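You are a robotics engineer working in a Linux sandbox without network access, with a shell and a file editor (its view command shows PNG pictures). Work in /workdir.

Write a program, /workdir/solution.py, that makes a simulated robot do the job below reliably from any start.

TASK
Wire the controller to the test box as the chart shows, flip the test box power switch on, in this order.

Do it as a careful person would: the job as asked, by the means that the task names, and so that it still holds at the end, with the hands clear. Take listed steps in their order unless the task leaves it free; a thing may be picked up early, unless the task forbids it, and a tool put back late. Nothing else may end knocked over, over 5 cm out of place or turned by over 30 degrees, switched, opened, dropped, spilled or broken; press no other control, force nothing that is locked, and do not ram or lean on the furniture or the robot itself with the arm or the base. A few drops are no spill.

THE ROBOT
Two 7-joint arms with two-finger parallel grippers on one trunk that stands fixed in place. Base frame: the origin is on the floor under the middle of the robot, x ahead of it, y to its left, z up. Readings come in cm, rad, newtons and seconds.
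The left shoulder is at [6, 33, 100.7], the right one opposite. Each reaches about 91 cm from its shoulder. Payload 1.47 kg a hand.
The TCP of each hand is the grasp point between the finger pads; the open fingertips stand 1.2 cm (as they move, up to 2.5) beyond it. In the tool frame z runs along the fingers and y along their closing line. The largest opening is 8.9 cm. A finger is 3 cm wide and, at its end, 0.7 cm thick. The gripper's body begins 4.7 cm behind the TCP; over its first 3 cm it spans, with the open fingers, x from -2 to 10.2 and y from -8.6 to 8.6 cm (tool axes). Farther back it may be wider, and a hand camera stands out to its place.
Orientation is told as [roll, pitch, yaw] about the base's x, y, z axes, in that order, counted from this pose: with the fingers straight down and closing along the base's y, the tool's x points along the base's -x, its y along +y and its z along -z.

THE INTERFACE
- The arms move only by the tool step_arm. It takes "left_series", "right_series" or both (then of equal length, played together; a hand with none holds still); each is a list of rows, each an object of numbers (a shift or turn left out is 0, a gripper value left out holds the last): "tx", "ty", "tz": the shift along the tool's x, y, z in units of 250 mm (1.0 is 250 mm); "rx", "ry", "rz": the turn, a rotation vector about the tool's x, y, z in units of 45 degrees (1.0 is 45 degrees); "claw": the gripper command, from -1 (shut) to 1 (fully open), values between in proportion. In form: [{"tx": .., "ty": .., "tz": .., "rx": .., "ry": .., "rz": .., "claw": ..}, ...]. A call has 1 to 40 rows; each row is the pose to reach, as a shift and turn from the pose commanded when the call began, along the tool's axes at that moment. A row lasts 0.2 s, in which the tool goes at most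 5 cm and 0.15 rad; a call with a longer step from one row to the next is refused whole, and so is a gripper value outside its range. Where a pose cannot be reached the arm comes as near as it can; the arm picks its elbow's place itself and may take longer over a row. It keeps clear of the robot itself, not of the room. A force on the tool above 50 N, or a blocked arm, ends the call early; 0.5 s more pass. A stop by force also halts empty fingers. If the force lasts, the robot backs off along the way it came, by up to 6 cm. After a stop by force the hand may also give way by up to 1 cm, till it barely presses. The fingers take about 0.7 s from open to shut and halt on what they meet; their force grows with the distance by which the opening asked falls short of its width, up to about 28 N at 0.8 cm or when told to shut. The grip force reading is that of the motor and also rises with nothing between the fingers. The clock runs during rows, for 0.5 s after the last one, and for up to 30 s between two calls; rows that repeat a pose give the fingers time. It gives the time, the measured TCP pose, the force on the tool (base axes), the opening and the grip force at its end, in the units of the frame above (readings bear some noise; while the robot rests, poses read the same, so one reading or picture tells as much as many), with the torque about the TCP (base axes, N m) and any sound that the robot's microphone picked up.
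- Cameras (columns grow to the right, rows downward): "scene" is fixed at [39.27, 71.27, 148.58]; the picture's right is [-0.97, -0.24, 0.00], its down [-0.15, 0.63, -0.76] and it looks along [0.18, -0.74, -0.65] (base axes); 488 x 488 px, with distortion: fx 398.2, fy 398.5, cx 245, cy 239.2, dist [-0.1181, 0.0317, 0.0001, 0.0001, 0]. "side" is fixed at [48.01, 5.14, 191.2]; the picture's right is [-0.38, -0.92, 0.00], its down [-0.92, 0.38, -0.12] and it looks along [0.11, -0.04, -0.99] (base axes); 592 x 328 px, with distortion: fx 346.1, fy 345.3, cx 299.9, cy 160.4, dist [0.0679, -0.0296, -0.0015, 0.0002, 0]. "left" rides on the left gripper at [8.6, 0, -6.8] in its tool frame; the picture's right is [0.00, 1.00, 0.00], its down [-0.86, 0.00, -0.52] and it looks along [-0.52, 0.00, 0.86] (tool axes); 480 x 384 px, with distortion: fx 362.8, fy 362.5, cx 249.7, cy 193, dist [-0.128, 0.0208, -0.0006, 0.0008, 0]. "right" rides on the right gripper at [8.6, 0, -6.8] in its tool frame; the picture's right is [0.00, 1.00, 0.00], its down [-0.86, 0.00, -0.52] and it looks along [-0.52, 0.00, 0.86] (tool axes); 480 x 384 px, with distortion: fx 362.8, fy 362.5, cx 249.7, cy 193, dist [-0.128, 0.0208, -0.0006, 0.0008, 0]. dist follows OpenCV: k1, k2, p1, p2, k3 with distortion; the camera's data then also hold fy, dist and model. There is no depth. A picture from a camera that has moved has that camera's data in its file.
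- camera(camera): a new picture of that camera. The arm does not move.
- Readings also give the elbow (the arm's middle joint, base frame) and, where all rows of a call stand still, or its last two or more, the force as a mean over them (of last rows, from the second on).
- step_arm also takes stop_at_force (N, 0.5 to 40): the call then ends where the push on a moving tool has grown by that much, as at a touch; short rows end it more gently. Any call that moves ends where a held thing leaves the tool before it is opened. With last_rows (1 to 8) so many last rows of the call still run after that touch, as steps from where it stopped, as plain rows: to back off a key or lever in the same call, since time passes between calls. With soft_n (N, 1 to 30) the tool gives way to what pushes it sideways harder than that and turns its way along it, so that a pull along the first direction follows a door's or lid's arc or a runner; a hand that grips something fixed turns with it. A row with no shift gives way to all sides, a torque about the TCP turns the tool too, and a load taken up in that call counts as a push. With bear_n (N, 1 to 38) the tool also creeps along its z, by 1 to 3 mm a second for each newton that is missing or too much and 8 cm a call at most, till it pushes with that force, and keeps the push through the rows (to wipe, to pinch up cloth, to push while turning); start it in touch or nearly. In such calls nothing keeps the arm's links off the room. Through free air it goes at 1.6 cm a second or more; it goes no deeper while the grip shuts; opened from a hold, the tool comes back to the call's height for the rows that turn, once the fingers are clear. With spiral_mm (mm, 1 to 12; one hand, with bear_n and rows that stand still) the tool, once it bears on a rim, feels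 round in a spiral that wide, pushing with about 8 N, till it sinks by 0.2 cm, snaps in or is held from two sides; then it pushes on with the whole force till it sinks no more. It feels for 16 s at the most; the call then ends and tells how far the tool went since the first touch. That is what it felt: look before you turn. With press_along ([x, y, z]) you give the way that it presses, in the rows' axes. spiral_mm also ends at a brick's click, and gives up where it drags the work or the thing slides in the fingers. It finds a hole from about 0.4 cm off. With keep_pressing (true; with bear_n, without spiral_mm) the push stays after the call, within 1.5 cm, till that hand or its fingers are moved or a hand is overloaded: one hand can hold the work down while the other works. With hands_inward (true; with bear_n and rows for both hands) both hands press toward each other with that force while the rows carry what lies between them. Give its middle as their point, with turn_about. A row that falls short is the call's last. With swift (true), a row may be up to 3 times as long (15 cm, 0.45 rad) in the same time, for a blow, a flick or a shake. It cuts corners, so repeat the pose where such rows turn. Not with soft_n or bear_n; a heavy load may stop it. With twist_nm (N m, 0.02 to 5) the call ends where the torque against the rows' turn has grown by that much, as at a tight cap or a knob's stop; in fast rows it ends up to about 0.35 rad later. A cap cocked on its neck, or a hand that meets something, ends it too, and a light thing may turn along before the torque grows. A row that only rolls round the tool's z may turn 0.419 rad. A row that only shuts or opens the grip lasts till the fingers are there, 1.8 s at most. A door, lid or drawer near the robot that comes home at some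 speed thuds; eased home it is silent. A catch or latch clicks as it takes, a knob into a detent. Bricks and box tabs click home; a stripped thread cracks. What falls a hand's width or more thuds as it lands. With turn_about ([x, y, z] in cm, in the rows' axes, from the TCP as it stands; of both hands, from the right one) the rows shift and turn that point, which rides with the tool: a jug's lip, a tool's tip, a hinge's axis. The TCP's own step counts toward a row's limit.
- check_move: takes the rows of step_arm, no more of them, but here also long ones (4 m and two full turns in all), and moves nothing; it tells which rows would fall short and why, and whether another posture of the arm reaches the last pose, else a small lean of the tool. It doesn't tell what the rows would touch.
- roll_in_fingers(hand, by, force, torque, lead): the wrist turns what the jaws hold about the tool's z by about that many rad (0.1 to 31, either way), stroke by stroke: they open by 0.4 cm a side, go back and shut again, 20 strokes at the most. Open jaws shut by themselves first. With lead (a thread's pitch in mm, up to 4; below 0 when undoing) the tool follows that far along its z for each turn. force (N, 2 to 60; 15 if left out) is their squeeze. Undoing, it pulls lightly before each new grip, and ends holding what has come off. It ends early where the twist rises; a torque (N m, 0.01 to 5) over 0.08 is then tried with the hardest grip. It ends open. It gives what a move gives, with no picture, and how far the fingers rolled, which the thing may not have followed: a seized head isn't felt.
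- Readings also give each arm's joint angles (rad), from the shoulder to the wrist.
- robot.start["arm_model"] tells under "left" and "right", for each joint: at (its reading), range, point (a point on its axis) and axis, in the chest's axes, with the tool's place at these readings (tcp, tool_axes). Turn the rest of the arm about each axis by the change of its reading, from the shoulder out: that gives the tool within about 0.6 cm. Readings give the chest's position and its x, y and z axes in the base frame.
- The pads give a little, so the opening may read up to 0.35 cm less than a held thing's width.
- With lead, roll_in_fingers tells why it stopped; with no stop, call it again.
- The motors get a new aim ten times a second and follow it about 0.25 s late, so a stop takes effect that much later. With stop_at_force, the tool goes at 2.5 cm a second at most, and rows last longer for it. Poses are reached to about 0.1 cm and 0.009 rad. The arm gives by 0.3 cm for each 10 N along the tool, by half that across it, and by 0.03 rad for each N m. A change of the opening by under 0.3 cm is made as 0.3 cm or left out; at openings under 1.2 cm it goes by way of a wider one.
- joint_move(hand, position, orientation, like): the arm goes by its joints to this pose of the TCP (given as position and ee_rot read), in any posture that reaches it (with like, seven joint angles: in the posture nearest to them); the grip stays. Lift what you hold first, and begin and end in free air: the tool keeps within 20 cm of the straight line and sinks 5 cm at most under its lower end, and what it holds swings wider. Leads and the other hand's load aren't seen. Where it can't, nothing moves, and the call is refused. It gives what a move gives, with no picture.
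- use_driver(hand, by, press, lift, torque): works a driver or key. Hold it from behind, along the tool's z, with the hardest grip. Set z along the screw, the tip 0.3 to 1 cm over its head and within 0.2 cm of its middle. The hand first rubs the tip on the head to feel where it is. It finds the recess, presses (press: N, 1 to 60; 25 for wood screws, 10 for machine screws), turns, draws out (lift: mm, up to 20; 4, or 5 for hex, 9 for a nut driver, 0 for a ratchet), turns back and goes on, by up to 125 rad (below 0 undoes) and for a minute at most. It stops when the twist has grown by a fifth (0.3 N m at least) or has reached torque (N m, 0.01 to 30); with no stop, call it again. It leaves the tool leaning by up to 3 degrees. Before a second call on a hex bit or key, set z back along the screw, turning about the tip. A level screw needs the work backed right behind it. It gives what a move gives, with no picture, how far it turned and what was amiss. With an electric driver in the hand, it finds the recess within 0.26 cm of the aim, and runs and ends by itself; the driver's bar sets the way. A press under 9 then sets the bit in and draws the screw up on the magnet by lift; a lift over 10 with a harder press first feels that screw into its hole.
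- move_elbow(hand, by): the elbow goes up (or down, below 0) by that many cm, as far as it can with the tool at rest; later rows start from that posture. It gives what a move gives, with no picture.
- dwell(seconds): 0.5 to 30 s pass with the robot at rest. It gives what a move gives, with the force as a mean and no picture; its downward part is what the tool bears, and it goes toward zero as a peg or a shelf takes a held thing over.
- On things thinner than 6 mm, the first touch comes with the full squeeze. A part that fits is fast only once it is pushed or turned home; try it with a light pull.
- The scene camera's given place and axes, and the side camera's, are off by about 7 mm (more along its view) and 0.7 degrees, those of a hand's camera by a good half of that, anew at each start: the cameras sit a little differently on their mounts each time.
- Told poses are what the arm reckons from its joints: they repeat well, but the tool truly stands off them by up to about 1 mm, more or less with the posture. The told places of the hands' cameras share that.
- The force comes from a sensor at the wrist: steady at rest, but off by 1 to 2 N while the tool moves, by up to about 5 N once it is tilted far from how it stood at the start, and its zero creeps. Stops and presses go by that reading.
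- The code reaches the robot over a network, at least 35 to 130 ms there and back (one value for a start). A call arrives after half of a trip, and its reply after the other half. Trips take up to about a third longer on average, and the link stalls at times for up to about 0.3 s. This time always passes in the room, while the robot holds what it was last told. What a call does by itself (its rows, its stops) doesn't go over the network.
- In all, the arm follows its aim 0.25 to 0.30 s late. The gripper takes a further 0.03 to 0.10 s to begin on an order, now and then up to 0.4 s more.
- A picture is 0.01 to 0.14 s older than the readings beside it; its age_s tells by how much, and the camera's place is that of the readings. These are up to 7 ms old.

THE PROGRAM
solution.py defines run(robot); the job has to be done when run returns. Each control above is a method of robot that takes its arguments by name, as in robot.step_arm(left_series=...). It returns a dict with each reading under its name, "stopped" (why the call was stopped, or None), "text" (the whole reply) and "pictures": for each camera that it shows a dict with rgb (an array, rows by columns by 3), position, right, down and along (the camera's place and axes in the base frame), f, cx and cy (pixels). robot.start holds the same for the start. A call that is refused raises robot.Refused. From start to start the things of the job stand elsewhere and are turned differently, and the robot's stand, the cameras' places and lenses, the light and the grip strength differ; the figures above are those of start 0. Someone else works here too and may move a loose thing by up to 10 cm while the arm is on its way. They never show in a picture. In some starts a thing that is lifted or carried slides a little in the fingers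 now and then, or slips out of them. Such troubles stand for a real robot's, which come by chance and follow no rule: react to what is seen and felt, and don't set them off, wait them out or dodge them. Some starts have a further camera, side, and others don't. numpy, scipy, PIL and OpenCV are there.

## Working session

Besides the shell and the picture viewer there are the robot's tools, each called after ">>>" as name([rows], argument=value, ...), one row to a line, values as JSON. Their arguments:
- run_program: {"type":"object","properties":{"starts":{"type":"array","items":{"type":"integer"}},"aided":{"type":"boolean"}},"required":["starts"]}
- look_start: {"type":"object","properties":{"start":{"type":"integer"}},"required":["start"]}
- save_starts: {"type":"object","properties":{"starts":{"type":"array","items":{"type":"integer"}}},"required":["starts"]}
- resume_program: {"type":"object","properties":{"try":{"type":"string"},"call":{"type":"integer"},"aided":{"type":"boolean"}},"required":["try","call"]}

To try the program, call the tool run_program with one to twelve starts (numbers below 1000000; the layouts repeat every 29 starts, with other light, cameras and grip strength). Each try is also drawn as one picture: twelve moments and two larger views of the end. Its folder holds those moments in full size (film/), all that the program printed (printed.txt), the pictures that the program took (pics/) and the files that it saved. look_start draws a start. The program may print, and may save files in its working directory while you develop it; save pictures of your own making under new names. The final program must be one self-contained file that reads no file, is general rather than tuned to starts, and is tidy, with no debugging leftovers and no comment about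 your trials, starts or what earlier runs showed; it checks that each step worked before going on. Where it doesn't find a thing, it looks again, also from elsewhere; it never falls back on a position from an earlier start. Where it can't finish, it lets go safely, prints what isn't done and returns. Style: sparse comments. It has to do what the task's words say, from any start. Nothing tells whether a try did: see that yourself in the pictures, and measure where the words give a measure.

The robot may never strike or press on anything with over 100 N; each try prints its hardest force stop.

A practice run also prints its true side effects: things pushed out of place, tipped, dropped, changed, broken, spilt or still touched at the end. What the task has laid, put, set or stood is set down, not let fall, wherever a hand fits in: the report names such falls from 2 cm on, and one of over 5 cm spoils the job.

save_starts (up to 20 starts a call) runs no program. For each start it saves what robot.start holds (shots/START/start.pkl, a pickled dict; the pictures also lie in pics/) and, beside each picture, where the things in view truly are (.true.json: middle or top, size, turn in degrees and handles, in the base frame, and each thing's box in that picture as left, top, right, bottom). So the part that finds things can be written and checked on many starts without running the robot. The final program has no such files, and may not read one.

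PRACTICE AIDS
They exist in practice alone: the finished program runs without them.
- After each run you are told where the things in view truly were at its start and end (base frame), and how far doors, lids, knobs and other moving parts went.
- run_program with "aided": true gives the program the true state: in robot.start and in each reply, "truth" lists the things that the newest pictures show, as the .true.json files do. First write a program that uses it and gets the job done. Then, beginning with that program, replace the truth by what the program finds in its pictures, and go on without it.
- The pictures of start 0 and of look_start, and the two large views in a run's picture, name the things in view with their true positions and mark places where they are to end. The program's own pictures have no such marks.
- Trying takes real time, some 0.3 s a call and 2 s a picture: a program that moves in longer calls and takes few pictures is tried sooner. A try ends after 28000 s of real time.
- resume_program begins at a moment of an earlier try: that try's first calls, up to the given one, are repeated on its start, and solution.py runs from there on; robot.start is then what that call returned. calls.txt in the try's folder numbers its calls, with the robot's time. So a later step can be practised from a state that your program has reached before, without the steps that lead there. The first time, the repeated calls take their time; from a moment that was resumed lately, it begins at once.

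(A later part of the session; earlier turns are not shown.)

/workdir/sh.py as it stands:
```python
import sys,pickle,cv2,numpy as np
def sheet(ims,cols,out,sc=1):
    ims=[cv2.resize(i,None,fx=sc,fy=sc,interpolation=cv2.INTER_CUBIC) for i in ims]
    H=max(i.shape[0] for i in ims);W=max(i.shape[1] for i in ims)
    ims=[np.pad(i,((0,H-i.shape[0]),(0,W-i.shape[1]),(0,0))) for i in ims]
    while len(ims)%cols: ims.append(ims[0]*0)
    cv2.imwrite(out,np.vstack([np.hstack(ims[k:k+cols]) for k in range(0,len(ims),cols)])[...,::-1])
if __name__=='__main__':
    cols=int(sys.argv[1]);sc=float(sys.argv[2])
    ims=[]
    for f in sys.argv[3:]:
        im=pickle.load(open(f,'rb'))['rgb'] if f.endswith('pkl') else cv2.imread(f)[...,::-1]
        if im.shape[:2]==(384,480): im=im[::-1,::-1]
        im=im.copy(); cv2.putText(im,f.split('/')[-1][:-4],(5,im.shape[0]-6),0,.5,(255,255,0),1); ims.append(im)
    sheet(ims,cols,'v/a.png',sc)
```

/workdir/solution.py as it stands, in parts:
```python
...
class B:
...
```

>>> run_program(starts=[25,11,1], aided=true)

```text
start 25: the program ran to its end; ended at 51 s after 42 calls; force stops 0; side effects: none; picture: runs/008_start25/film.png
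truly, at the start (base frame, cm): blue lead middle [49.5, 14.3, 74.3]; blue plug middle [49.4, 45.4, 74.6], turned -180.0 degrees; blue plug middle [49.7, -16.8, 74.6], turned -180.0 degrees; red lead middle [65.1, -0.3, 74.3]; red plug middle [61.2, 30.2, 74.7], turned -159.0 degrees; red plug middle [64.2, -31.3, 74.6], turned 177.0 degrees; yellow lead middle [55.2, 19.8, 74.3]; yellow plug middle [52.7, 50.8, 74.6], turned -175.0 degrees; yellow plug middle [57.8, -11.2, 74.6], turned -175.0 degrees; black lead middle [67.9, 19.0, 74.3]; black plug middle [68.2, 50.1, 74.6], turned 179.0 degrees; black plug middle [67.5, -12.1, 74.6], turned 179.0 degrees; green lead middle [63.6, 10.6, 74.3]; green plug middle [64.8, 41.7, 74.6], turned 178.0 degrees; green plug middle [62.4, -20.5, 74.6], turned 178.0 degrees; test box power switch middle [76.5, -1.0, 84.2], turned to 0.0 degrees (shut 0.0, open 90.0)
truly, at the end (base frame, cm): blue lead middle [49.5, 14.3, 74.3]; blue plug middle [49.4, 45.4, 74.6], turned -180.0 degrees; blue plug middle [49.7, -16.8, 74.6], turned -180.0 degrees; red lead middle [65.1, -0.3, 74.3]; red plug middle [61.2, 30.2, 74.7], turned -159.0 degrees; red plug middle [64.2, -31.3, 74.6], turned 177.0 degrees; yellow lead middle [55.2, 19.8, 74.3]; yellow plug middle [52.7, 50.8, 74.6], turned -175.0 degrees; yellow plug middle [57.8, -11.2, 74.6], turned -175.0 degrees; black lead middle [67.9, 19.0, 74.3]; black plug middle [68.2, 50.1, 74.6], turned 179.0 degrees; black plug middle [67.5, -12.1, 74.6], turned 179.0 degrees; green lead middle [63.6, 10.6, 74.3]; green plug middle [64.8, 41.7, 74.6], turned 178.0 degrees; green plug middle [62.4, -20.5, 74.6], turned 178.0 degrees; test box power switch middle [76.5, -1.0, 84.2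], turned to 89.9 degrees (shut 0.0, open 90.0)
truly, parts that move: test box power switch turns from 0 (shut) to 90 (open) degrees: 0 at the start, 0 to 89.9 on the way, 89.9 at the end
 1.19 []
[59.4]
   24.6 [76.13, -1.38, 86.74] [-0.251, 0.205, 2.679] [-3.5, -12.6, 30.9] [-0.94, 0.56, 0.01] 1.33 []
[71.0]
   26.0 [76.15, -1.4, 86.73] [-0.279, 0.162, 2.505] [-2.7, -14.5, 34.2] [-0.94, 0.54, -0.03] 1.37 []
[81.3]
   27.8 [76.18, -1.44, 86.71] [-0.29, 0.114, 2.351] [-1.0, 0.2, 2.7] [-0.33, 0.42, -0.01] 1.37 ['heard: click', 'stops so far: 1', 'stopped in row 3 (right hand): the arm was blocked (hand on something ']
[89.9]
grip right -0.4 2.63 0.2 [-0.1, 0.2, 3.6] None
go right [76.26 -1.39 94.79] -> [76.26, -1.49, 94.62] [-0.304, 0.113, 2.349] F [0.0, -0.3, 0.2] op 2.59 None [] t 30.6
go right [ 61.5  -6.  100. ] -> [61.44, -5.98, 100.01] [0.0, 0.0, -2.094] F [-0.2, 0.0, 0.4] op 2.59 None [] t 34.6
go right [ 40 -35 110] -> [40.04, -34.98, 110.05] [-0.003, -0.002, -0.349] F [-0.2, 0.0, 0.4] op 2.59 None [] t 38.2
{'name': 'black plug', 'centre': [67.5, -12.1, 74.6], 'size': [1.3, 1.3, 5.6], 'yaw': 179.0, 'tilt': 90, 'foot_top_z': [74.0, 75.3]}
[ 0.64268971 -0.01121819 -0.76604444]
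go right [ 55.51 -11.6   92.  ] -> [55.5, -11.48, 91.99] [0.0, 0.0, -1.59] F [-0.1, -0.1, 0.3] op 2.2 None [] t 41.2
go right [ 63.97 -11.57  82.49] -> [63.91, -11.57, 82.47] [0.693, 0.0, -1.583] F [-0.3, 0.1, 0.4] op 2.2 None [] t 43.2
go right [ 65.67 -11.57  77.99] -> [65.67, -11.64, 78.01] [0.694, 0.0, -1.592] F [-0.2, 0.0, 0.5] op 2.2 None [] t 44.5
go right [ 65.97 -11.57  76.49] -> [65.84, -11.54, 77.39] [0.707, 0.003, -1.593] F [0.2, 0.0, 1.0] op 2.2 stopped in row 6 (right hand): the force on the tool changed by as much as was asked; the commanded pose now lies on the row's line, as far along as the tool got [] t 46.4
   46.4 [65.84, -11.54, 77.39] [0.707, 0.003, -1.593] [0.2, 0.0, 1.0] [-0.05, 0.01, -0.01] 2.2 ['stops so far: 1', 'stopped in row 6 (right hand): the force on the tool changed by as muc']
grip right -1 0.0 22.1 [0.1, 0.0, 0.6] None
   47.8 [65.83, -11.53, 77.38] [0.707, 0.003, -1.592] [0.1, 0.0, 0.6] [-0.03, 0.02, 0.0] 0.0 ['stops so far: 1']
go right [ 57.83 -11.53  77.88] -> [57.85, -11.61, 77.86] [0.707, 0.003, -1.593] F [0.1, -0.1, 0.5] op 0.0 None [] t 50.5
   50.5 [57.85, -11.61, 77.86] [0.707, 0.003, -1.593] [0.1, -0.1, 0.5] [-0.02, 0.02, 0.02] 0.0 ['stops so far: 1']
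[{'name': 'black plug', 'centre': [68.2, 50.1, 74.6], 'size': [1.3, 1.3, 5.6], 'yaw': 179.0, 'tilt': 90, 'foot_top_z': [74.0, 75.3]}, {'name': 'black plug', 'centre': [67.5, -12.1, 74.6], 'size': [1.3, 1.3, 5.6], 'yaw': 179.0, 'tilt': 90, 'foot_top_z': [74.0, 75.3]}]

start 11: the program ran to its end; ended at 49 s after 44 calls; force stops 0; side effects: none; picture: runs/008_start11/film.png
truly, at the start (base frame, cm): blue lead middle [33.3, -12.5, 74.3]; blue plug middle [34.0, 18.6, 74.6], turned 179.0 degrees; blue plug middle [32.4, -43.6, 74.6], turned 178.0 degrees; red lead middle [36.4, 2.7, 74.3]; red plug middle [33.5, 33.7, 74.6], turned -175.0 degrees; red plug middle [39.3, -28.3, 74.6], turned -175.0 degrees; yellow lead middle [54.6, -17.9, 74.3]; yellow plug middle [54.9, 13.2, 74.6], turned 176.0 degrees; yellow plug middle [57.0, -48.8, 74.6], turned -176.0 degrees; black lead middle [50.3, -8.1, 74.3]; black plug middle [46.2, 22.7, 74.6], turned -172.0 degrees; black plug middle [54.4, -39.0, 74.6], turned -172.0 degrees; green lead middle [52.6, 0.4, 74.3]; green plug middle [53.0, 31.6, 74.6], turned 179.0 degrees; green plug middle [52.1, -30.7, 74.7], turned 176.0 degrees; test box power switch middle [61.5, -16.0, 84.2], turned to 0.0 degrees (shut 0.0, open 90.0)
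truly, at the end (base frame, cm): blue lead middle [33.3, -12.5, 74.3]; blue plug middle [34.0, 18.6, 74.6], turned 179.0 degrees; blue plug middle [32.4, -43.6, 74.6], turned 178.0 degrees; red lead middle [36.4, 2.7, 74.3]; red plug middle [33.5, 33.7, 74.6], turned -175.0 degrees; red plug middle [39.3, -28.3, 74.6], turned -175.0 degrees; yellow lead middle [54.6, -17.9, 74.3]; yellow plug middle [54.9, 13.2, 74.6], turned 176.0 degrees; yellow plug middle [57.0, -48.8, 74.6], turned -176.0 degrees; black lead middle [50.3, -8.1, 74.3]; black plug middle [46.2, 22.7, 74.6], turned -172.0 degrees; black plug middle [54.4, -39.0, 74.6], turned -172.0 degrees; green lead middle [52.6, 0.4, 74.3]; green plug middle [53.0, 31.6, 74.6], turned 179.0 degrees; green plug middle [52.1, -30.7, 74.7], turned 176.0 degrees; test box power switch middle [61.5, -16.0, 84.2], turned to 90.0 degrees (shut 0.0, open 90.0)
truly, parts that move: test box power switch turns from 0 (shut) to 90 (open) degrees: 0 at the start, 0 to 90 on the way, 90 at the end
 [-0.002, -0.002, 2.527] [-3.6, -2.0, 9.4] [-0.05, 0.09, 0.05] 0.89 []
[80.1]
   25.2 [61.51, -16.03, 86.56] [-0.002, -0.002, 2.355] [-2.4, -3.3, 9.0] [0.01, 0.07, 0.09] 0.89 ['heard: click']
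[90.0]
   26.9 [61.56, -16.06, 86.57] [0.002, 0.0, 2.215] [-4.1, -4.6, 10.7] [-0.06, 0.12, 1.07] 1.32 []
[90.0]
grip right -0.4 2.64 0.0 [-0.2, -0.2, -0.1] None
go right [ 61.55 -16.05  94.56] -> [61.39, -15.78, 93.95] [-0.002, 0.002, 2.182] F [-0.3, -0.3, 0.0] op 2.64 None [] t 29.7
go right [ 46.5 -21.  100. ] -> [46.55, -20.96, 100.03] [-0.005, -0.002, -2.089] F [-0.1, 0.0, -0.2] op 2.64 None [] t 33.8
go right [ 40 -35 110] -> [39.96, -35.01, 110.01] [0.002, -0.005, -0.351] F [-0.2, 0.1, 0.0] op 2.64 None [] t 37.4
{'name': 'yellow plug', 'centre': [54.9, 13.2, 74.6], 'size': [1.3, 1.3, 5.6], 'yaw': 176.0, 'tilt': 90, 'foot_top_z': [74.0, 75.3]}
[ 0.64122181 -0.0448386  -0.76604444]
go left [42.87 12.7  92.  ] -> [42.75, 12.74, 91.91] [0.005, 0.002, 1.503] F [-0.1, -0.1, 0.4] op 2.15 None [] t 40.1
go left [51.33 12.81 82.49] -> [51.32, 12.9, 82.45] [-0.698, -0.005, 1.497] F [-0.1, -0.2, -0.1] op 2.15 None [] t 42.2
go left [53.03 12.81 77.99] -> [53.0, 12.69, 78.06] [-0.7, 0.003, 1.495] F [-2.9, 0.3, 1.5] op 2.15 None [] t 43.5
go left [53.33 12.81 76.49] -> [53.02, 12.78, 77.95] [-0.7, 0.004, 1.499] F [-2.3, -0.2, -0.5] op 2.15 stopped in row 3 (left hand): the force on the tool changed by as much as was asked; the commanded pose now lies on the row's line, as far along as the tool got [] t 44.8
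   44.8 [53.02, 12.78, 77.95] [-0.7, 0.004, 1.499] [-2.3, -0.2, -0.5] [0.01, 0.02, 0.0] 2.15 ["left joints allow a turn about the tool's z of: [5.061, -2.269]", 'stopped in row 3 (left hand): the force on the tool changed by as much']
grip left -1 0.0 21.6 [0.1, -0.5, 0.1] None
   46.0 [53.1, 12.76, 78.0] [-0.7, 0.004, 1.499] [0.1, -0.5, 0.1] [0.06, -0.01, 0.04] 0.0 ["left joints allow a turn about the tool's z of: [5.061, -2.269]"]
go left [45.1  12.76 78.5 ] -> [45.11, 12.68, 78.42] [-0.7, 0.004, 1.498] F [-0.1, -0.3, 0.3] op 0.0 None [] t 48.6
   48.6 [45.11, 12.68, 78.42] [-0.7, 0.004, 1.498] [-0.1, -0.3, 0.3] [0.04, -0.01, 0.03] 0.0 ["left joints allow a turn about the tool's z of: [5.236, -2.094]"]
[{'name': 'yellow plug', 'centre': [54.9, 13.2, 74.6], 'size': [1.3, 1.3, 5.6], 'yaw': 176.0, 'tilt': 90, 'foot_top_z': [74.0, 75.3]}, {'name': 'yellow plug', 'centre': [57.0, -48.8, 74.6], 'size': [1.3, 1.3, 5.6], 'yaw': -176.0, 'tilt': 90, 'foot_top_z': [74.0, 75.3]}]

start 1: the program ran to its end; ended at 52 s after 44 calls; force stops 0; side effects: none; picture: runs/008_start1/film.png
truly, at the start (base frame, cm): blue lead middle [44.5, -2.5, 74.3]; blue plug middle [43.8, 28.6, 74.6], turned -179.0 degrees; blue plug middle [45.3, -33.6, 74.6], turned -179.0 degrees; red lead middle [60.6, 5.6, 74.3]; red plug middle [58.5, 36.6, 74.6], turned -176.0 degrees; red plug middle [63.6, -25.3, 74.6], turned -172.0 degrees; yellow lead middle [58.7, -15.9, 74.3]; yellow plug middle [52.3, 14.5, 74.6], turned -168.0 degrees; yellow plug middle [65.1, -46.3, 74.6], turned -168.0 degrees; black lead middle [57.9, -3.6, 74.3]; black plug middle [57.1, 27.1, 74.6], turned 178.0 degrees; black plug middle [57.0, -34.1, 74.6], turned -177.0 degrees; green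 lead middle [62.2, -5.1, 74.3]; green plug middle [61.9, 26.0, 74.6], turned -180.0 degrees; green plug middle [62.4, -36.2, 75.0], turned -180.0 degrees; test box power switch middle [71.5, -16.0, 84.2], turned to 0.0 degrees (shut 0.0, open 90.0)
truly, at the end (base frame, cm): blue lead middle [44.5, -2.5, 74.3]; blue plug middle [43.8, 28.6, 74.6], turned -179.0 degrees; blue plug middle [45.3, -33.6, 74.6], turned -179.0 degrees; red lead middle [60.6, 5.6, 74.3]; red plug middle [58.5, 36.6, 74.6], turned -176.0 degrees; red plug middle [63.6, -25.3, 74.6], turned -172.0 degrees; yellow lead middle [58.7, -15.9, 74.3]; yellow plug middle [52.3, 14.5, 74.6], turned -168.0 degrees; yellow plug middle [65.1, -46.3, 74.6], turned -168.0 degrees; black lead middle [57.9, -3.6, 74.3]; black plug middle [57.1, 27.1, 74.6], turned 178.0 degrees; black plug middle [57.0, -34.1, 74.6], turned -177.0 degrees; green lead middle [62.2, -5.1, 74.3]; green plug middle [61.9, 26.0, 74.6], turned -180.0 degrees; green plug middle [62.4, -36.2, 75.1], turned -180.0 degrees; test box power switch middle [71.5, -16.0, 84.2], turned to 90.0 degrees (shut 0.0, open 90.0)
truly, parts that move: test box power switch turns from 0 (shut) to 90 (open) degrees: 0 at the start, 0 to 90 on the way, 90 at the end
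48] [0.002, -0.002, 2.707] [6.9, -1.4, -7.2] [-0.09, 0.06, 0.04] 0.88 []
[69.9]
   26.0 [71.52, -16.02, 86.49] [0.0, -0.002, 2.531] [6.1, -2.5, -7.0] [0.03, 0.06, 0.0] 0.88 []
[79.9]
   27.3 [71.52, -16.02, 86.49] [0.0, -0.002, 2.358] [6.0, -1.9, -6.9] [-0.01, 0.03, 0.02] 0.88 ['heard: click']
[89.9]
   28.7 [71.45, -15.96, 86.49] [0.002, 0.002, 2.281] [-2.3, -2.2, 0.1] [0.05, 0.28, 0.73] 1.12 ['stopped in row 3 (right hand): the torque grew by the amount asked; th']
[90.0]
grip right -0.4 2.69 0.1 [0.1, 0.2, 0.0] None
go right [ 71.45 -15.96  94.41] -> [71.43, -16.02, 94.4] [0.002, 0.002, 2.266] F [0.0, 0.2, 0.2] op 2.69 None [] t 31.7
go right [ 56.5 -21.  100. ] -> [56.5, -20.94, 99.99] [-0.005, 0.001, -2.098] F [0.2, 0.2, 0.0] op 2.69 None [] t 35.7
go right [ 40 -35 110] -> [39.94, -35.03, 109.94] [0.004, -0.005, -0.354] F [0.1, 0.3, -0.1] op 2.69 None [] t 39.4
{'name': 'red plug', 'centre': [63.6, -25.3, 74.6], 'size': [1.3, 1.3, 5.6], 'yaw': -172.0, 'tilt': 90, 'foot_top_z': [74.0, 75.3]}
[ 0.63653204  0.08945874 -0.76604444]
go right [ 51.53 -24.8   92.  ] -> [51.44, -24.8, 91.9] [-0.002, -0.004, -1.428] F [0.0, 0.0, 0.0] op 2.21 None [] t 42.1
go right [ 60.   -25.02  82.49] -> [60.0, -24.89, 82.52] [0.694, 0.002, -1.426] F [-0.4, 0.7, 0.2] op 2.21 None [] t 44.9
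go right [ 61.7  -25.02  77.99] -> [61.72, -25.03, 77.97] [0.7, -0.004, -1.435] F [-0.6, 0.5, 0.3] op 2.21 None [] t 46.2
go right [ 62.   -25.02  76.49] -> [61.88, -25.07, 77.35] [0.7, -0.005, -1.435] F [-0.7, 0.5, 1.0] op 2.21 stopped in row 6 (right hand): the force on the tool changed by as much as was asked; the commanded pose now lies on the row's line, as far along as the tool got [] t 48.0
   48.0 [61.88, -25.07, 77.35] [0.7, -0.005, -1.435] [-0.7, 0.5, 1.0] [-0.09, -0.05, -0.06] 2.21 ['stopped in row 6 (right hand): the force on the tool changed by as muc']
grip right -1 0.0 22.9 [-0.4, 0.5, 0.1] None
   49.1 [61.79, -25.03, 77.34] [0.705, 0.002, -1.435] [-0.4, 0.5, 0.1] [-0.07, -0.05, -0.05] 0.0 []
go right [ 53.79 -25.03  77.84] -> [53.81, -25.12, 77.91] [0.707, 0.002, -1.435] F [-0.4, 0.6, 0.0] op 0.0 None [] t 51.7
   51.7 [53.81, -25.12, 77.91] [0.707, 0.002, -1.435] [-0.4, 0.6, 0.0] [-0.09, -0.06, -0.06] 0.0 []
[{'name': 'red plug', 'centre': [58.5, 36.6, 74.6], 'size': [1.3, 1.3, 5.6], 'yaw': -176.0, 'tilt': 90, 'foot_top_z': [74.0, 75.3]}, {'name': 'red plug', 'centre': [63.6, -25.3, 74.6], 'size': [1.3, 1.3, 5.6], 'yaw': -172.0, 'tilt': 90, 'foot_top_z': [74.0, 75.3]}]
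```

```bash
cd /workdir; cat > a1.py <<'E'
import numpy as np, cv2, pickle
from scipy.spatial.transform import Rotation as Rot
R0=np.diag([-1.,1,-1])
LOG=open('log.txt','w')
def log(*a): print(*a,file=LOG,flush=True)
def ori(yaw=0,lean=0,roll=0):
    return Rot.from_euler('xyz',[roll,-lean,yaw],degrees=True).as_matrix()@R0
class Arm:
    def __init__(s,robot,name,st):
        s.r=robot;s.n=name;s.st=st;s.cmd=s.pose()
    def pose(s):
        return np.array(s.st[s.n+'_position'],float),Rot.from_euler('xyz',s.st[s.n+'_ee_rot']).as_matrix()@R0
    def get(s,k): return s.st[s.n+'_'+k]
    def call(s,rows,**kw):
        rep=s.r.step_arm(**{s.n+'_series':rows},**kw);s.st.update(rep)
        log('   ',s.n,rep['t'],s.get('position'),s.get('ee_rot'),s.get('contact_force'),s.get('opening'),[l[:60] for l in rep['text'].split('\n') if not l.startswith(('left','right','chest','t:','stops'))])
        return rep
    def go(s,p,R=None,step=3.,opening=None,via=(),**kw):
        p0,Ra=s.cmd;R=Ra if R is None else R
        rows=[];pa,Rb=p0,Ra
        for q,Q in list(via)+[(p,R)]:
            q=np.asarray(q,float);rv=Rot.from_matrix(Rb.T@Q).as_rotvec()
            n=max(1,int(np.ceil(max(np.linalg.norm(q-pa)/step,np.linalg.norm(rv)/.13))))
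            for k in range(1,n+1):
                d=Ra.T@(pa+(q-pa)*k/n-p0)/25;r=Rot.from_matrix(Ra.T@Rb@Rot.from_rotvec(rv*k/n).as_matrix()).as_rotvec()/(np.pi/4)
                rows.append(dict(zip(('tx','ty','tz','rx','ry','rz'),map(float,(*d,*r)))))
            pa,Rb=q,Q
        if opening is not None:
            for r in rows:r['claw']=float(np.clip(opening/4.44-1,-1,1))
        rep=s.call((rows+rows[-1:])[:40],**kw)
        m,M=s.pose()
        if rep['stopped'] or np.linalg.norm(m-p)>.3: s.cmd=m,M
        else: s.cmd=pa+.3*(m-pa),Rb@Rot.from_rotvec(.3*Rot.from_matrix(Rb.T@M).as_rotvec()).as_matrix()
        return rep
    def grip(s,o): return s.call([{'claw':float(np.clip(o/4.44-1,-1,1))}])
N=[0]
def run(robot):
    st=dict(robot.start);A={h:Arm(robot,h,st) for h in('left','right')}
    def cam(c,tag=''):
        rep=robot.camera(camera=c);st.update(rep);p=dict(rep['pictures'][c]);p['state']={k:v for k,v in st.items() if k not in('pictures','arm_model')}
        N[0]+=1;pickle.dump(p,open(f'x_{N[0]:03d}_{c}_{tag}.pkl','wb'));return rep['truth']
    pv=np.array([t for t in st['truth'] if 'switch' in t['name']][0]['pivot']);face=pv[0]-5.5
    S={('left',c):pv[1]+34.4-4.2*i for i,c in enumerate(('red','black','yellow','green','blue'))}
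    S.update({('right',c):pv[1]+4.4-4.2*i for i,c in enumerate(('yellow','green','blue','red','black'))})
    sg={'left':1,'right':-1}
    def home(h):
        A[h].go([face-20,pv[1]+11+sg[h]*30,102],ori(sg[h]*0,-12),opening=8.9)
    for h in A: home(h)
    def find(h,c,T):
        P=[t for t in T if t['name']==c+' plug'];P=max(P,key=lambda t:sg[h]*t['centre'][1] if t['centre'][2]<77 else -99)
        L=[t for t in T if t['name']==c+' lead'][0];C=np.array(P['centre'])
        e=min(np.array(L['corners']),key=lambda e:np.linalg.norm(e-C));d=C-e
        return C,np.degrees(np.arctan2(d[1],d[0]))
    T=st['truth']
    T0=robot.start['truth']
    for h,c in S:
        C,yaw=find(h,c,T0)
        if face-C[0]<6.6 and -19<C[1]-pv[1]<39:
            a=A[h];d=np.array([np.cos(np.radians(yaw)),np.sin(np.radians(yaw)),0]);B=C-.3*d
            log('relocate',h,c,C,yaw)
            R=ori(np.clip(yaw-90*sg[h],-8,8) if face-C[0]>2.2 else 0,8)
            g=np.array([-max(0,1.85-(face-C[0])),0,2.45]);B[2]=74.85
            a.go(B-R@g+[-2,0,8],R,opening=4.0);cam(h,'rel0')
            a.go(B-R@g+[0,0,1.2],R);cam(h,'rel1')
            a.go(B-R@g+[0,0,-.4],R,step=.1,stop_at_force=2);cam(h,'rel2')
            a.grip(0);cam(h,'rel3')
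            p,R=a.cmd
            q=p.copy();q[0]-=8.5-(face-C[0])
            a.go(q+[0,0,.1],via=[(p+[-.3,0,1.5],R),(q+[0,0,1.5],R)],step=1);cam(h,'rel4')
            a.grip(4.0);a.go(q+[0,0,8]);home(h)
            log('  ->',find(h,c,cam(h,'rel5')))
    for c in ('yellow','green','blue','black','red'):
      for h in ('left','right'):
        a=A[h];T=cam(h,'survey')
        if not any(t['name']==c+' lead' for t in T): T=cam('scene')
        C,yaw=find(h,c,T);log('plug',h,c,C,yaw)
        d=np.array([np.cos(np.radians(yaw)),np.sin(np.radians(yaw)),0])
        lean=6 if np.hypot(face-8,S[h,c]-33*sg[h])>69.5 else 0
        R=ori(yaw,lean);tip=np.array([-3.6,0,2.15])
        tip=np.array([-3.6*np.cos(np.radians(lean)),0,2.15+3.6*np.sin(np.radians(lean))])
        G=C+2.8*d-R@tip
        a.go(G+[0,0,7],R,opening=2.4);cam(h,'hover')
        a.go(G,R,via=[(G+[0,0,1],R)],step=1,stop_at_force=5);cam(h,'down')
        a.grip(0)
        a.go(G+[0,0,5.5],step=1.5);cam(h,'held')
        R2=ori(0,lean);K=np.array([face,S[h,c],78.5])
        a.go(K-R2@tip+[-2.5,0,1.8],R2,step=2)
        a.go(K-R2@tip+[-.5,0,0],R2,step=1);cam(h,'aim')
        rep=a.call([{}]*3,bear_n=32,spiral_mm=4,press_along=list(map(float,R2.T@[1,0,0])),turn_about=list(map(float,tip)));a.cmd=a.pose()
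        if 'snap' not in rep['text']:
            rep=a.go(a.cmd[0]+[1.5,0,0],step=.1,stop_at_force=38)
        log('SNAP' if 'snap' in rep['text'] else 'NOSNAP',h,c)
        cam(h,'in')
        a.grip(2.2);a.cmd=a.pose()
        a.go(a.cmd[0]+[-.3,0,6],step=1.5);cam(h,'out');home(h)
    for h in A: cam(h,'end')
E
cp a1.py solution.py
```

```text
(no output)
```

>>> run_program(starts=[11,4,26], aided=true)

```text
start 11: the program ran to its end; ended at 323 s after 204 calls; force stops 2, the hardest at 60 N; side effects: none; picture: runs/009_start11/film.png
truly, at the start (base frame, cm): blue lead middle [33.3, -12.5, 74.3]; blue plug middle [34.0, 18.6, 74.6], turned 179.0 degrees; blue plug middle [32.4, -43.6, 74.6], turned 178.0 degrees; red lead middle [36.4, 2.7, 74.3]; red plug middle [33.5, 33.7, 74.6], turned -175.0 degrees; red plug middle [39.3, -28.3, 74.6], turned -175.0 degrees; yellow lead middle [54.6, -17.9, 74.3]; yellow plug middle [54.9, 13.2, 74.6], turned 176.0 degrees; yellow plug middle [57.0, -48.8, 74.6], turned -176.0 degrees; black lead middle [50.3, -8.1, 74.3]; black plug middle [46.2, 22.7, 74.6], turned -172.0 degrees; black plug middle [54.4, -39.0, 74.6], turned -172.0 degrees; green lead middle [52.6, 0.4, 74.3]; green plug middle [53.0, 31.6, 74.6], turned 179.0 degrees; green plug middle [52.1, -30.7, 74.7], turned 176.0 degrees; test box power switch middle [61.5, -16.0, 84.2], turned to 0.0 degrees (shut 0.0, open 90.0)
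truly, at the end (base frame, cm): blue lead middle [39.2, -9.0, 75.7]; blue plug middle [54.8, 1.6, 78.5], turned 90.0 degrees; blue plug middle [54.8, -20.0, 78.5], turned -90.0 degrees; red lead middle [42.8, -2.8, 75.7]; red plug middle [54.8, 18.4, 78.5], turned 90.0 degrees; red plug middle [54.8, -24.2, 78.5], turned -90.0 degrees; yellow lead middle [50.0, -13.1, 75.2]; yellow plug middle [54.8, 10.0, 78.5], turned 90.0 degrees; yellow plug middle [62.9, -39.9, 74.6], turned -138.0 degrees; black lead middle [46.9, -7.5, 75.1]; black plug middle [53.9, 18.9, 74.7], turned -162.0 degrees; black plug middle [54.8, -28.4, 78.5], turned -90.0 degrees; green lead middle [50.0, -3.6, 75.9]; green plug middle [54.8, 5.8, 78.5], turned 90.0 degrees; green plug middle [54.8, -15.8, 78.5], turned -90.0 degrees; test box power switch middle [61.5, -16.0, 84.2], turned to 0.0 degrees (shut 0.0, open 90.0)
truly, parts that move: test box power switch turns from 0 (shut) to 90 (open) degrees: 0 at the start, 0 to 0 on the way, 0 at the end

start 4: the program ran to its end; ended at 262 s after 175 calls; force stops 0; side effects: none; picture: runs/009_start4/film.png
truly, at the start (base frame, cm): blue lead middle [52.2, -13.3, 74.4]; blue plug middle [46.2, 17.0, 74.7], turned -173.0 degrees; blue plug middle [56.3, -43.7, 74.6], turned -171.0 degrees; red lead middle [47.3, -10.0, 74.5]; red plug middle [50.2, 19.7, 74.7], turned 177.0 degrees; red plug middle [44.4, -39.9, 74.6], turned 176.0 degrees; yellow lead middle [48.8, 0.3, 74.4]; yellow plug middle [50.8, 31.2, 74.7], turned 174.0 degrees; yellow plug middle [47.0, -30.5, 74.7], turned 179.0 degrees; black lead middle [53.1, 9.2, 74.3]; black plug middle [48.4, 39.9, 74.6], turned -172.0 degrees;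 black plug middle [57.8, -21.5, 74.6], turned -171.0 degrees; green lead middle [59.9, -1.4, 74.3]; green plug middle [61.5, 29.7, 74.6], turned 177.0 degrees; green plug middle [58.3, -32.4, 74.6], turned 177.0 degrees; test box power switch middle [71.5, -11.0, 84.2], turned to 0.0 degrees (shut 0.0, open 90.0)
truly, at the end (base frame, cm): blue lead middle [51.9, -8.3, 75.8]; blue plug middle [64.8, 6.6, 78.5], turned 90.0 degrees; blue plug middle [64.8, -15.0, 78.5], turned -90.0 degrees; red lead middle [52.8, 2.1, 75.9]; red plug middle [64.8, 23.4, 78.5], turned 90.0 degrees; red plug middle [64.8, -19.2, 78.5], turned -90.0 degrees; yellow lead middle [50.5, 2.7, 76.0]; yellow plug middle [64.8, 15.0, 78.5], turned 90.0 degrees; yellow plug middle [64.8, -6.6, 78.5], turned -90.0 degrees; black lead middle [53.1, -1.0, 75.5]; black plug middle [64.8, 19.2, 78.5], turned 90.0 degrees; black plug middle [63.8, -23.4, 78.4], turned -91.0 degrees; green lead middle [59.0, 0.9, 75.8]; green plug middle [64.8, 10.8, 78.5], turned 90.0 degrees; green plug middle [64.8, -10.8, 78.5], turned -90.0 degrees; test box power switch middle [71.5, -11.0, 84.2], turned to 0.0 degrees (shut 0.0, open 90.0)
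truly, parts that move: test box power switch turns from 0 (shut) to 90 (open) degrees: 0 at the start, 0 to 0 on the way, 0 at the end

start 26: the program ran to its end; ended at 315 s after 204 calls; force stops 0; side effects: none; picture: runs/009_start26/film.png
truly, at the start (base frame, cm): blue lead middle [46.4, -11.2, 74.3]; blue plug middle [43.9, 19.8, 74.6], turned -175.0 degrees; blue plug middle [48.9, -42.2, 74.6], turned -175.0 degrees; red lead middle [53.8, 15.2, 74.4]; red plug middle [53.5, 46.3, 74.6], turned -179.0 degrees; red plug middle [57.0, -15.4, 74.7], turned -163.0 degrees; yellow lead middle [53.3, -5.4, 74.3]; yellow plug middle [49.8, 25.4, 74.6], turned -169.0 degrees; yellow plug middle [54.4, -36.5, 74.6], turned -179.0 degrees; black lead middle [58.5, 5.7, 74.3]; black plug middle [54.7, 36.5, 74.6], turned -172.0 degrees; black plug middle [64.2, -24.5, 74.7], turned -160.0 degrees; green lead middle [62.3, -7.2, 74.3]; green plug middle [62.7, 23.7, 74.6], turned 180.0 degrees; green plug middle [62.4, -37.9, 74.6], turned -175.0 degrees; test box power switch middle [71.5, -11.0, 84.2], turned to 0.0 degrees (shut 0.0, open 90.0)
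truly, at the end (base frame, cm): blue lead middle [49.3, -4.7, 75.7]; blue plug middle [64.8, 6.6, 78.5], turned 90.0 degrees; blue plug middle [64.8, -15.0, 78.4], turned -90.0 degrees; red lead middle [52.3, 11.7, 75.0]; red plug middle [64.8, 23.4, 78.5], turned 90.0 degrees; red plug middle [56.9, -15.0, 74.6], turned -169.0 degrees; yellow lead middle [50.0, 0.7, 75.7]; yellow plug middle [64.8, 15.0, 78.5], turned 90.0 degrees; yellow plug middle [64.8, -6.6, 78.5], turned -90.0 degrees; black lead middle [57.6, 3.1, 75.2]; black plug middle [64.8, 19.2, 78.5], turned 90.0 degrees; black plug middle [64.5, -25.0, 74.7], turned -168.0 degrees; green lead middle [59.5, -4.4, 75.8]; green plug middle [64.8, 10.8, 78.5], turned 90.0 degrees; green plug middle [64.8, -10.8, 78.5], turned -90.0 degrees; test box power switch middle [71.5, -11.0, 84.2], turned to 0.0 degrees (shut 0.0, open 90.0)
truly, parts that move: test box power switch turns from 0 (shut) to 90 (open) degrees: 0 at the start, 0 to 0 on the way, 0 at the end
```

```bash
cd /workdir; for s in 11 4 26; do echo == $s; grep -E "SNAP|reloc|->" runs/009_start$s/log.txt | sed 's/np.float64//g' | cut -c1-110 | tr '\n' ';'; echo; done; grep -A14 reloc runs/009_start11/log.txt | head -14 | cut -c1-200
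```

```text
== 11
relocate left yellow [54.9 13.2 74.6] 85.60129464500456;  -> (array([48.3, 13.4, 74.6]), (98.74616226255534));relocate right green [ 52.1 -30.7  74.7] -92.20259816176585;  -> (array([ 47.4, -30.7,  74.6]), (-96.5819446551781));SNAP left yellow;NOSNAP right yellow;SNAP left green;SNAP right green;SNAP left blue;SNAP right blue;NOSNAP left black;SNAP right black;SNAP left red;SNAP right red;
== 4
SNAP left yellow;SNAP right yellow;SNAP left green;SNAP right green;SNAP left blue;SNAP right blue;SNAP left black;NOSNAP right black;SNAP left red;SNAP right red;
== 26
relocate left green [62.7 23.7 74.6] 90.0;  -> (array([57.5, 23.8, 74.6]), (94.3987053549956));relocate right black [ 64.2 -24.5  74.7] -70.20112364547495;  -> (array([ 64.5, -25.4,  74.6]), (-72.25532837494313));SNAP left yellow;SNAP right yellow;SNAP left green;SNAP right green;SNAP left blue;SNAP right blue;SNAP left black;NOSNAP right black;SNAP left red;NOSNAP right red;
relocate left yellow [54.9 13.2 74.6] 85.60129464500456
    left 6.9 [51.78, 12.89, 85.15] [-0.004, -0.136, -0.002] [-0.5, 0.3, -0.1] 3.96 []
    left 8.4 [53.79, 12.94, 78.39] [0.0, -0.142, 0.0] [-0.1, 0.2, 0.0] 3.96 []
    left 12.1 [53.82, 12.88, 77.2] [0.0, -0.142, 0.0] [-0.1, -0.3, 0.3] 3.96 ['stopped in row 15 (left hand): the force on the tool changed']
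    left 13.4 [53.82, 12.85, 77.28] [-0.002, -0.143, -0.002] [-0.4, -1.2, 1.3] 3.14 []
    left 16.7 [46.54, 12.9, 77.6] [-0.004, -0.147, 0.002] [-0.5, 0.9, 5.9] 3.14 []
    left 18.6 [46.53, 12.92, 77.66] [-0.004, -0.147, 0.002] [-0.4, 0.1, 0.0] 3.99 []
    left 20.0 [46.31, 12.81, 85.0] [0.0, -0.142, 0.0] [-0.2, 0.0, 0.0] 3.99 []
    left 22.5 [36.05, 24.95, 101.91] [0.007, 0.216, 0.002] [0.2, -0.4, 0.0] 8.88 []
  -> (array([48.3, 13.4, 74.6]), np.float64(98.74616226255534))
relocate right green [ 52.1 -30.7  74.7] -92.20259816176585
    right 25.0 [49.81, -30.32, 85.35] [0.002, -0.143, -0.037] [-0.3, 0.0, 0.1] 4.03 []
    right 26.5 [51.77, -30.38, 78.51] [0.002, -0.145, -0.035] [0.0, -0.2, 0.0] 4.03 []
    right 30.2 [51.77, -30.36, 77.31] [0.002, -0.143, -0.037] [-0.4, 0.0, 0.3] 4.03 ['stopped in row 15 (right hand): the force on the tool change']
```

```bash
cd /workdir; grep -A11 "plug right yellow" runs/009_start11/log.txt | cut -c1-190;  grep -A11 "plug left black" runs/009_start11/log.txt | cut -c1-190; grep -A11 "plug right black" runs/009_start4/log.txt | cut -c1-190; grep -A6 "relocate right" runs/009_start26/log.txt | cut -c1-190; ls runs/009_start11 | tr '\n' ' ' | cut -c1-2500
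```

```text
plug right yellow [ 57.4 -44.6  74.6] -76.50426671920415
    right 67.8 [57.18, -43.8, 83.76] [-0.002, 0.002, -1.333] [-0.1, -0.1, 0.0] 2.44 []
    right 71.5 [57.22, -43.77, 76.7] [0.0, 0.002, -1.34] [0.0, 0.0, 0.1] 2.44 []
    right 72.6 [57.22, -43.76, 76.71] [0.0, 0.002, -1.34] [0.0, 0.0, -0.1] 1.32 []
    right 74.2 [57.2, -43.79, 82.26] [0.0, 0.002, -1.34] [-0.2, 0.0, -0.4] 1.32 []
    right 76.6 [55.1, -33.73, 82.42] [-0.007, -0.012, -0.825] [0.1, -2.9, -1.7] 1.32 ['stopped in row 9 (right hand): the force on the tool passed ']
    right 78.2 [55.24, -33.78, 82.44] [-0.012, -0.021, -0.756] [0.3, -3.0, 0.1] 1.32 ['stopped in row 6 (right hand): the force on the tool passed ']
    right 90.9 [61.12, -39.18, 82.62] [-0.012, -0.021, -0.754] [-0.1, -0.1, -0.3] 1.29 []
    right 94.8 [62.57, -39.14, 82.67] [-0.012, -0.021, -0.754] [-0.2, -0.1, -0.3] 1.29 []
NOSNAP right yellow
    right 95.9 [62.56, -39.15, 82.68] [-0.012, -0.021, -0.754] [-0.3, -0.1, -0.2] 2.21 ['heard: thud']
    right 97.7 [62.32, -39.11, 88.63] [-0.012, -0.021, -0.754] [-0.1, -0.1, -0.3] 2.21 []
plug left black [54.  18.9 74.7] 108.43494882292195
    left 208.7 [54.13, 18.12, 83.71] [0.005, -0.007, 1.897] [-2.6, 0.2, 1.5] 2.41 []
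    left 209.9 [54.26, 18.16, 83.7] [0.003, -0.005, 1.893] [-1.9, -0.1, 1.5] 2.41 ['stopped in row 2 (left hand): the force on the tool changed ']
    left 211.2 [54.23, 18.15, 83.71] [0.003, -0.004, 1.892] [-0.1, -0.2, 0.1] 0.0 []
    left 212.2 [54.27, 18.12, 82.33] [0.003, -0.004, 1.892] [0.6, -0.2, 0.3] 0.0 []
    left 216.1 [49.84, 14.11, 82.47] [-0.004, -0.005, -0.002] [0.7, -0.4, 0.0] 0.0 []
    left 217.5 [51.87, 14.22, 80.58] [-0.003, -0.001, 0.0] [0.1, -0.4, 0.8] 0.0 []
    left 236.2 [54.46, 14.22, 80.62] [-0.012, -0.002, -0.003] [-8.1, -0.2, 2.0] 0.0 ['the left tool went since the first touch: [0.01, -0.01, 0.02']
    left 240.1 [54.46, 14.22, 80.62] [-0.01, -0.002, -0.003] [-41.5, 8.3, 15.4] 0.0 []
NOSNAP left black
    left 242.4 [54.45, 14.23, 80.6] [-0.01, -0.013, -0.001] [-0.9, -0.7, 0.6] 2.21 []
    left 244.2 [56.08, 14.38, 86.78] [-0.021, 0.0, -0.002] [0.3, -0.2, -0.1] 2.21 []
plug right black [ 58.4 -22.9  74.6] -51.340191745909884
    right 183.9 [57.88, -22.19, 83.66] [0.0, 0.001, -0.893] [0.4, 0.2, -0.5] 2.37 []
    right 187.5 [57.89, -22.16, 76.85] [0.0, 0.003, -0.893] [0.0, 0.4, 2.6] 2.4 []
    right 189.0 [57.84, -22.29, 76.82] [-0.002, 0.005, -0.894] [-0.5, -0.6, 2.6] 1.28 []
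    right 190.6 [57.91, -22.26, 82.15] [0.0, 0.003, -0.894] [0.8, 0.2, -0.6] 1.28 []
    right 192.8 [59.91, -23.38, 82.48] [0.0, -0.002, -0.005] [0.8, 0.1, -0.4] 1.28 []
    right 194.2 [61.87, -23.44, 80.59] [0.0, -0.002, -0.005] [0.5, 0.1, -0.5] 1.28 []
    right 202.9 [63.07, -23.34, 80.15] [0.002, 0.037, 0.0] [-0.8, -0.1, 0.0] 1.28 ['the right tool went since the first touch: [0.7, 0.02, -0.43', 'stopped in row 3 (right hand): it sank and
    right 206.7 [63.29, -23.35, 80.08] [-0.002, 0.075, 0.0] [-30.7, -2.9, 12.8] 1.28 []
NOSNAP right black
    right 208.6 [63.3, -23.35, 80.08] [-0.002, 0.077, 0.0] [0.4, 0.2, -0.4] 2.21 []
    right 210.4 [64.01, -23.37, 86.11] [-0.002, 0.033, 0.0] [0.5, 0.2, -0.5] 2.21 []
relocate right black [ 64.2 -24.5  74.7] -70.20112364547495
    right 23.4 [61.64, -24.17, 85.25] [0.003, -0.138, 0.002] [0.0, 0.0, -0.1] 4.03 []
    right 24.8 [63.73, -24.08, 78.49] [0.003, -0.138, 0.004] [-0.3, -0.1, -0.1] 4.03 []
    right 28.5 [63.72, -24.16, 77.3] [0.007, -0.14, 0.002] [-0.1, -0.1, 0.7] 4.03 ['stopped in row 16 (right hand): the force on the tool change']
    right 29.8 [63.83, -23.97, 77.68] [0.0, -0.145, 0.005] [-0.2, 1.8, 5.5] 0.0 []
    right 30.7 [63.05, -24.16, 78.78] [-0.002, -0.142, 0.004] [-0.4, -0.2, -0.4] 0.0 ['stopped in row 3 (right hand): the held thing left the tool;']
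    right 32.0 [63.09, -24.15, 78.8] [-0.002, -0.142, 0.004] [0.1, -0.1, 0.1] 4.0 []
calls.txt film film.png log.txt pics printed.txt solution.py x_001_left_rel0.pkl x_002_left_rel1.pkl x_003_left_rel2.pkl x_004_left_rel3.pkl x_005_left_rel4.pkl x_006_left_rel5.pkl x_007_right_rel0.pkl x_008_right_rel1.pkl x_009_right_rel2.pkl x_010_right_rel3.pkl x_011_right_rel4.pkl x_012_right_rel5.pkl x_013_left_survey.pkl x_014_left_hover.pkl x_015_left_down.pkl x_016_left_held.pkl x_017_left_aim.pkl x_018_left_in.pkl x_019_left_out.pkl x_020_right_survey.pkl x_021_right_hover.pkl x_022_right_down.pkl x_023_right_held.pkl x_024_right_aim.pkl x_025_right_in.pkl x_026_right_out.pkl x_027_left_survey.pkl x_028_left_hover.pkl x_029_left_down.pkl x_030_left_held.pkl x_031_left_aim.pkl x_032_left_in.pkl x_033_left_out.pkl x_034_right_survey.pkl x_035_right_hover.pkl x_036_right_down.pkl x_037_right_held.pkl x_038_right_aim.pkl x_039_right_in.pkl x_040_right_out.pkl x_041_left_survey.pkl x_042_left_hover.pkl x_043_left_down.pkl x_044_left_held.pkl x_045_left_aim.pkl x_046_left_in.pkl x_047_left_out.pkl x_048_right_survey.pkl x_049_right_hover.pkl x_050_right_down.pkl x_051_right_held.pkl x_052_right_aim.pkl x_053_right_in.pkl x_054_right_out.pkl x_055_left_survey.pkl x_056_left_hover.pkl x_057_left_down.pkl x_058_left_held.pkl x_059_left_aim.pkl x_060_left_in.pkl x_061_left_out.pkl x_062_right_survey.pkl x_063_right_hover.pkl x_064_right_down.pkl x_065_right_held.pkl x_066_right_aim.pkl x_067_right_in.pkl x_068_right_out.pkl x_069_left_survey.pkl x_070_left_hover.pkl x_071_left_down.pkl x_072_left_held.pkl x_073_left_aim.pkl x_074_left_in.pkl x_075_left_out.pkl x_076_right_survey.pkl x_077_right_hover.pkl x_078_right_down.pkl x_079_right_held.pkl x_080_right_aim.pkl x_081_right_in.pkl x_082_right_out.pkl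 x_083_left_end.pkl x_084_right_end.pkl 
```

```bash
cd /workdir; A=runs/009_start11; B=runs/009_start4; C=runs/009_start26; python3 sh.py 4 0.9 $A/x_020* $A/x_055* $A/x_056* $A/x_084* $B/x_050* $B/x_051* $B/x_052* $B/x_053* $C/x_008* $C/x_009* $C/x_083* $C/x_084*
```

```text
(no output)
```

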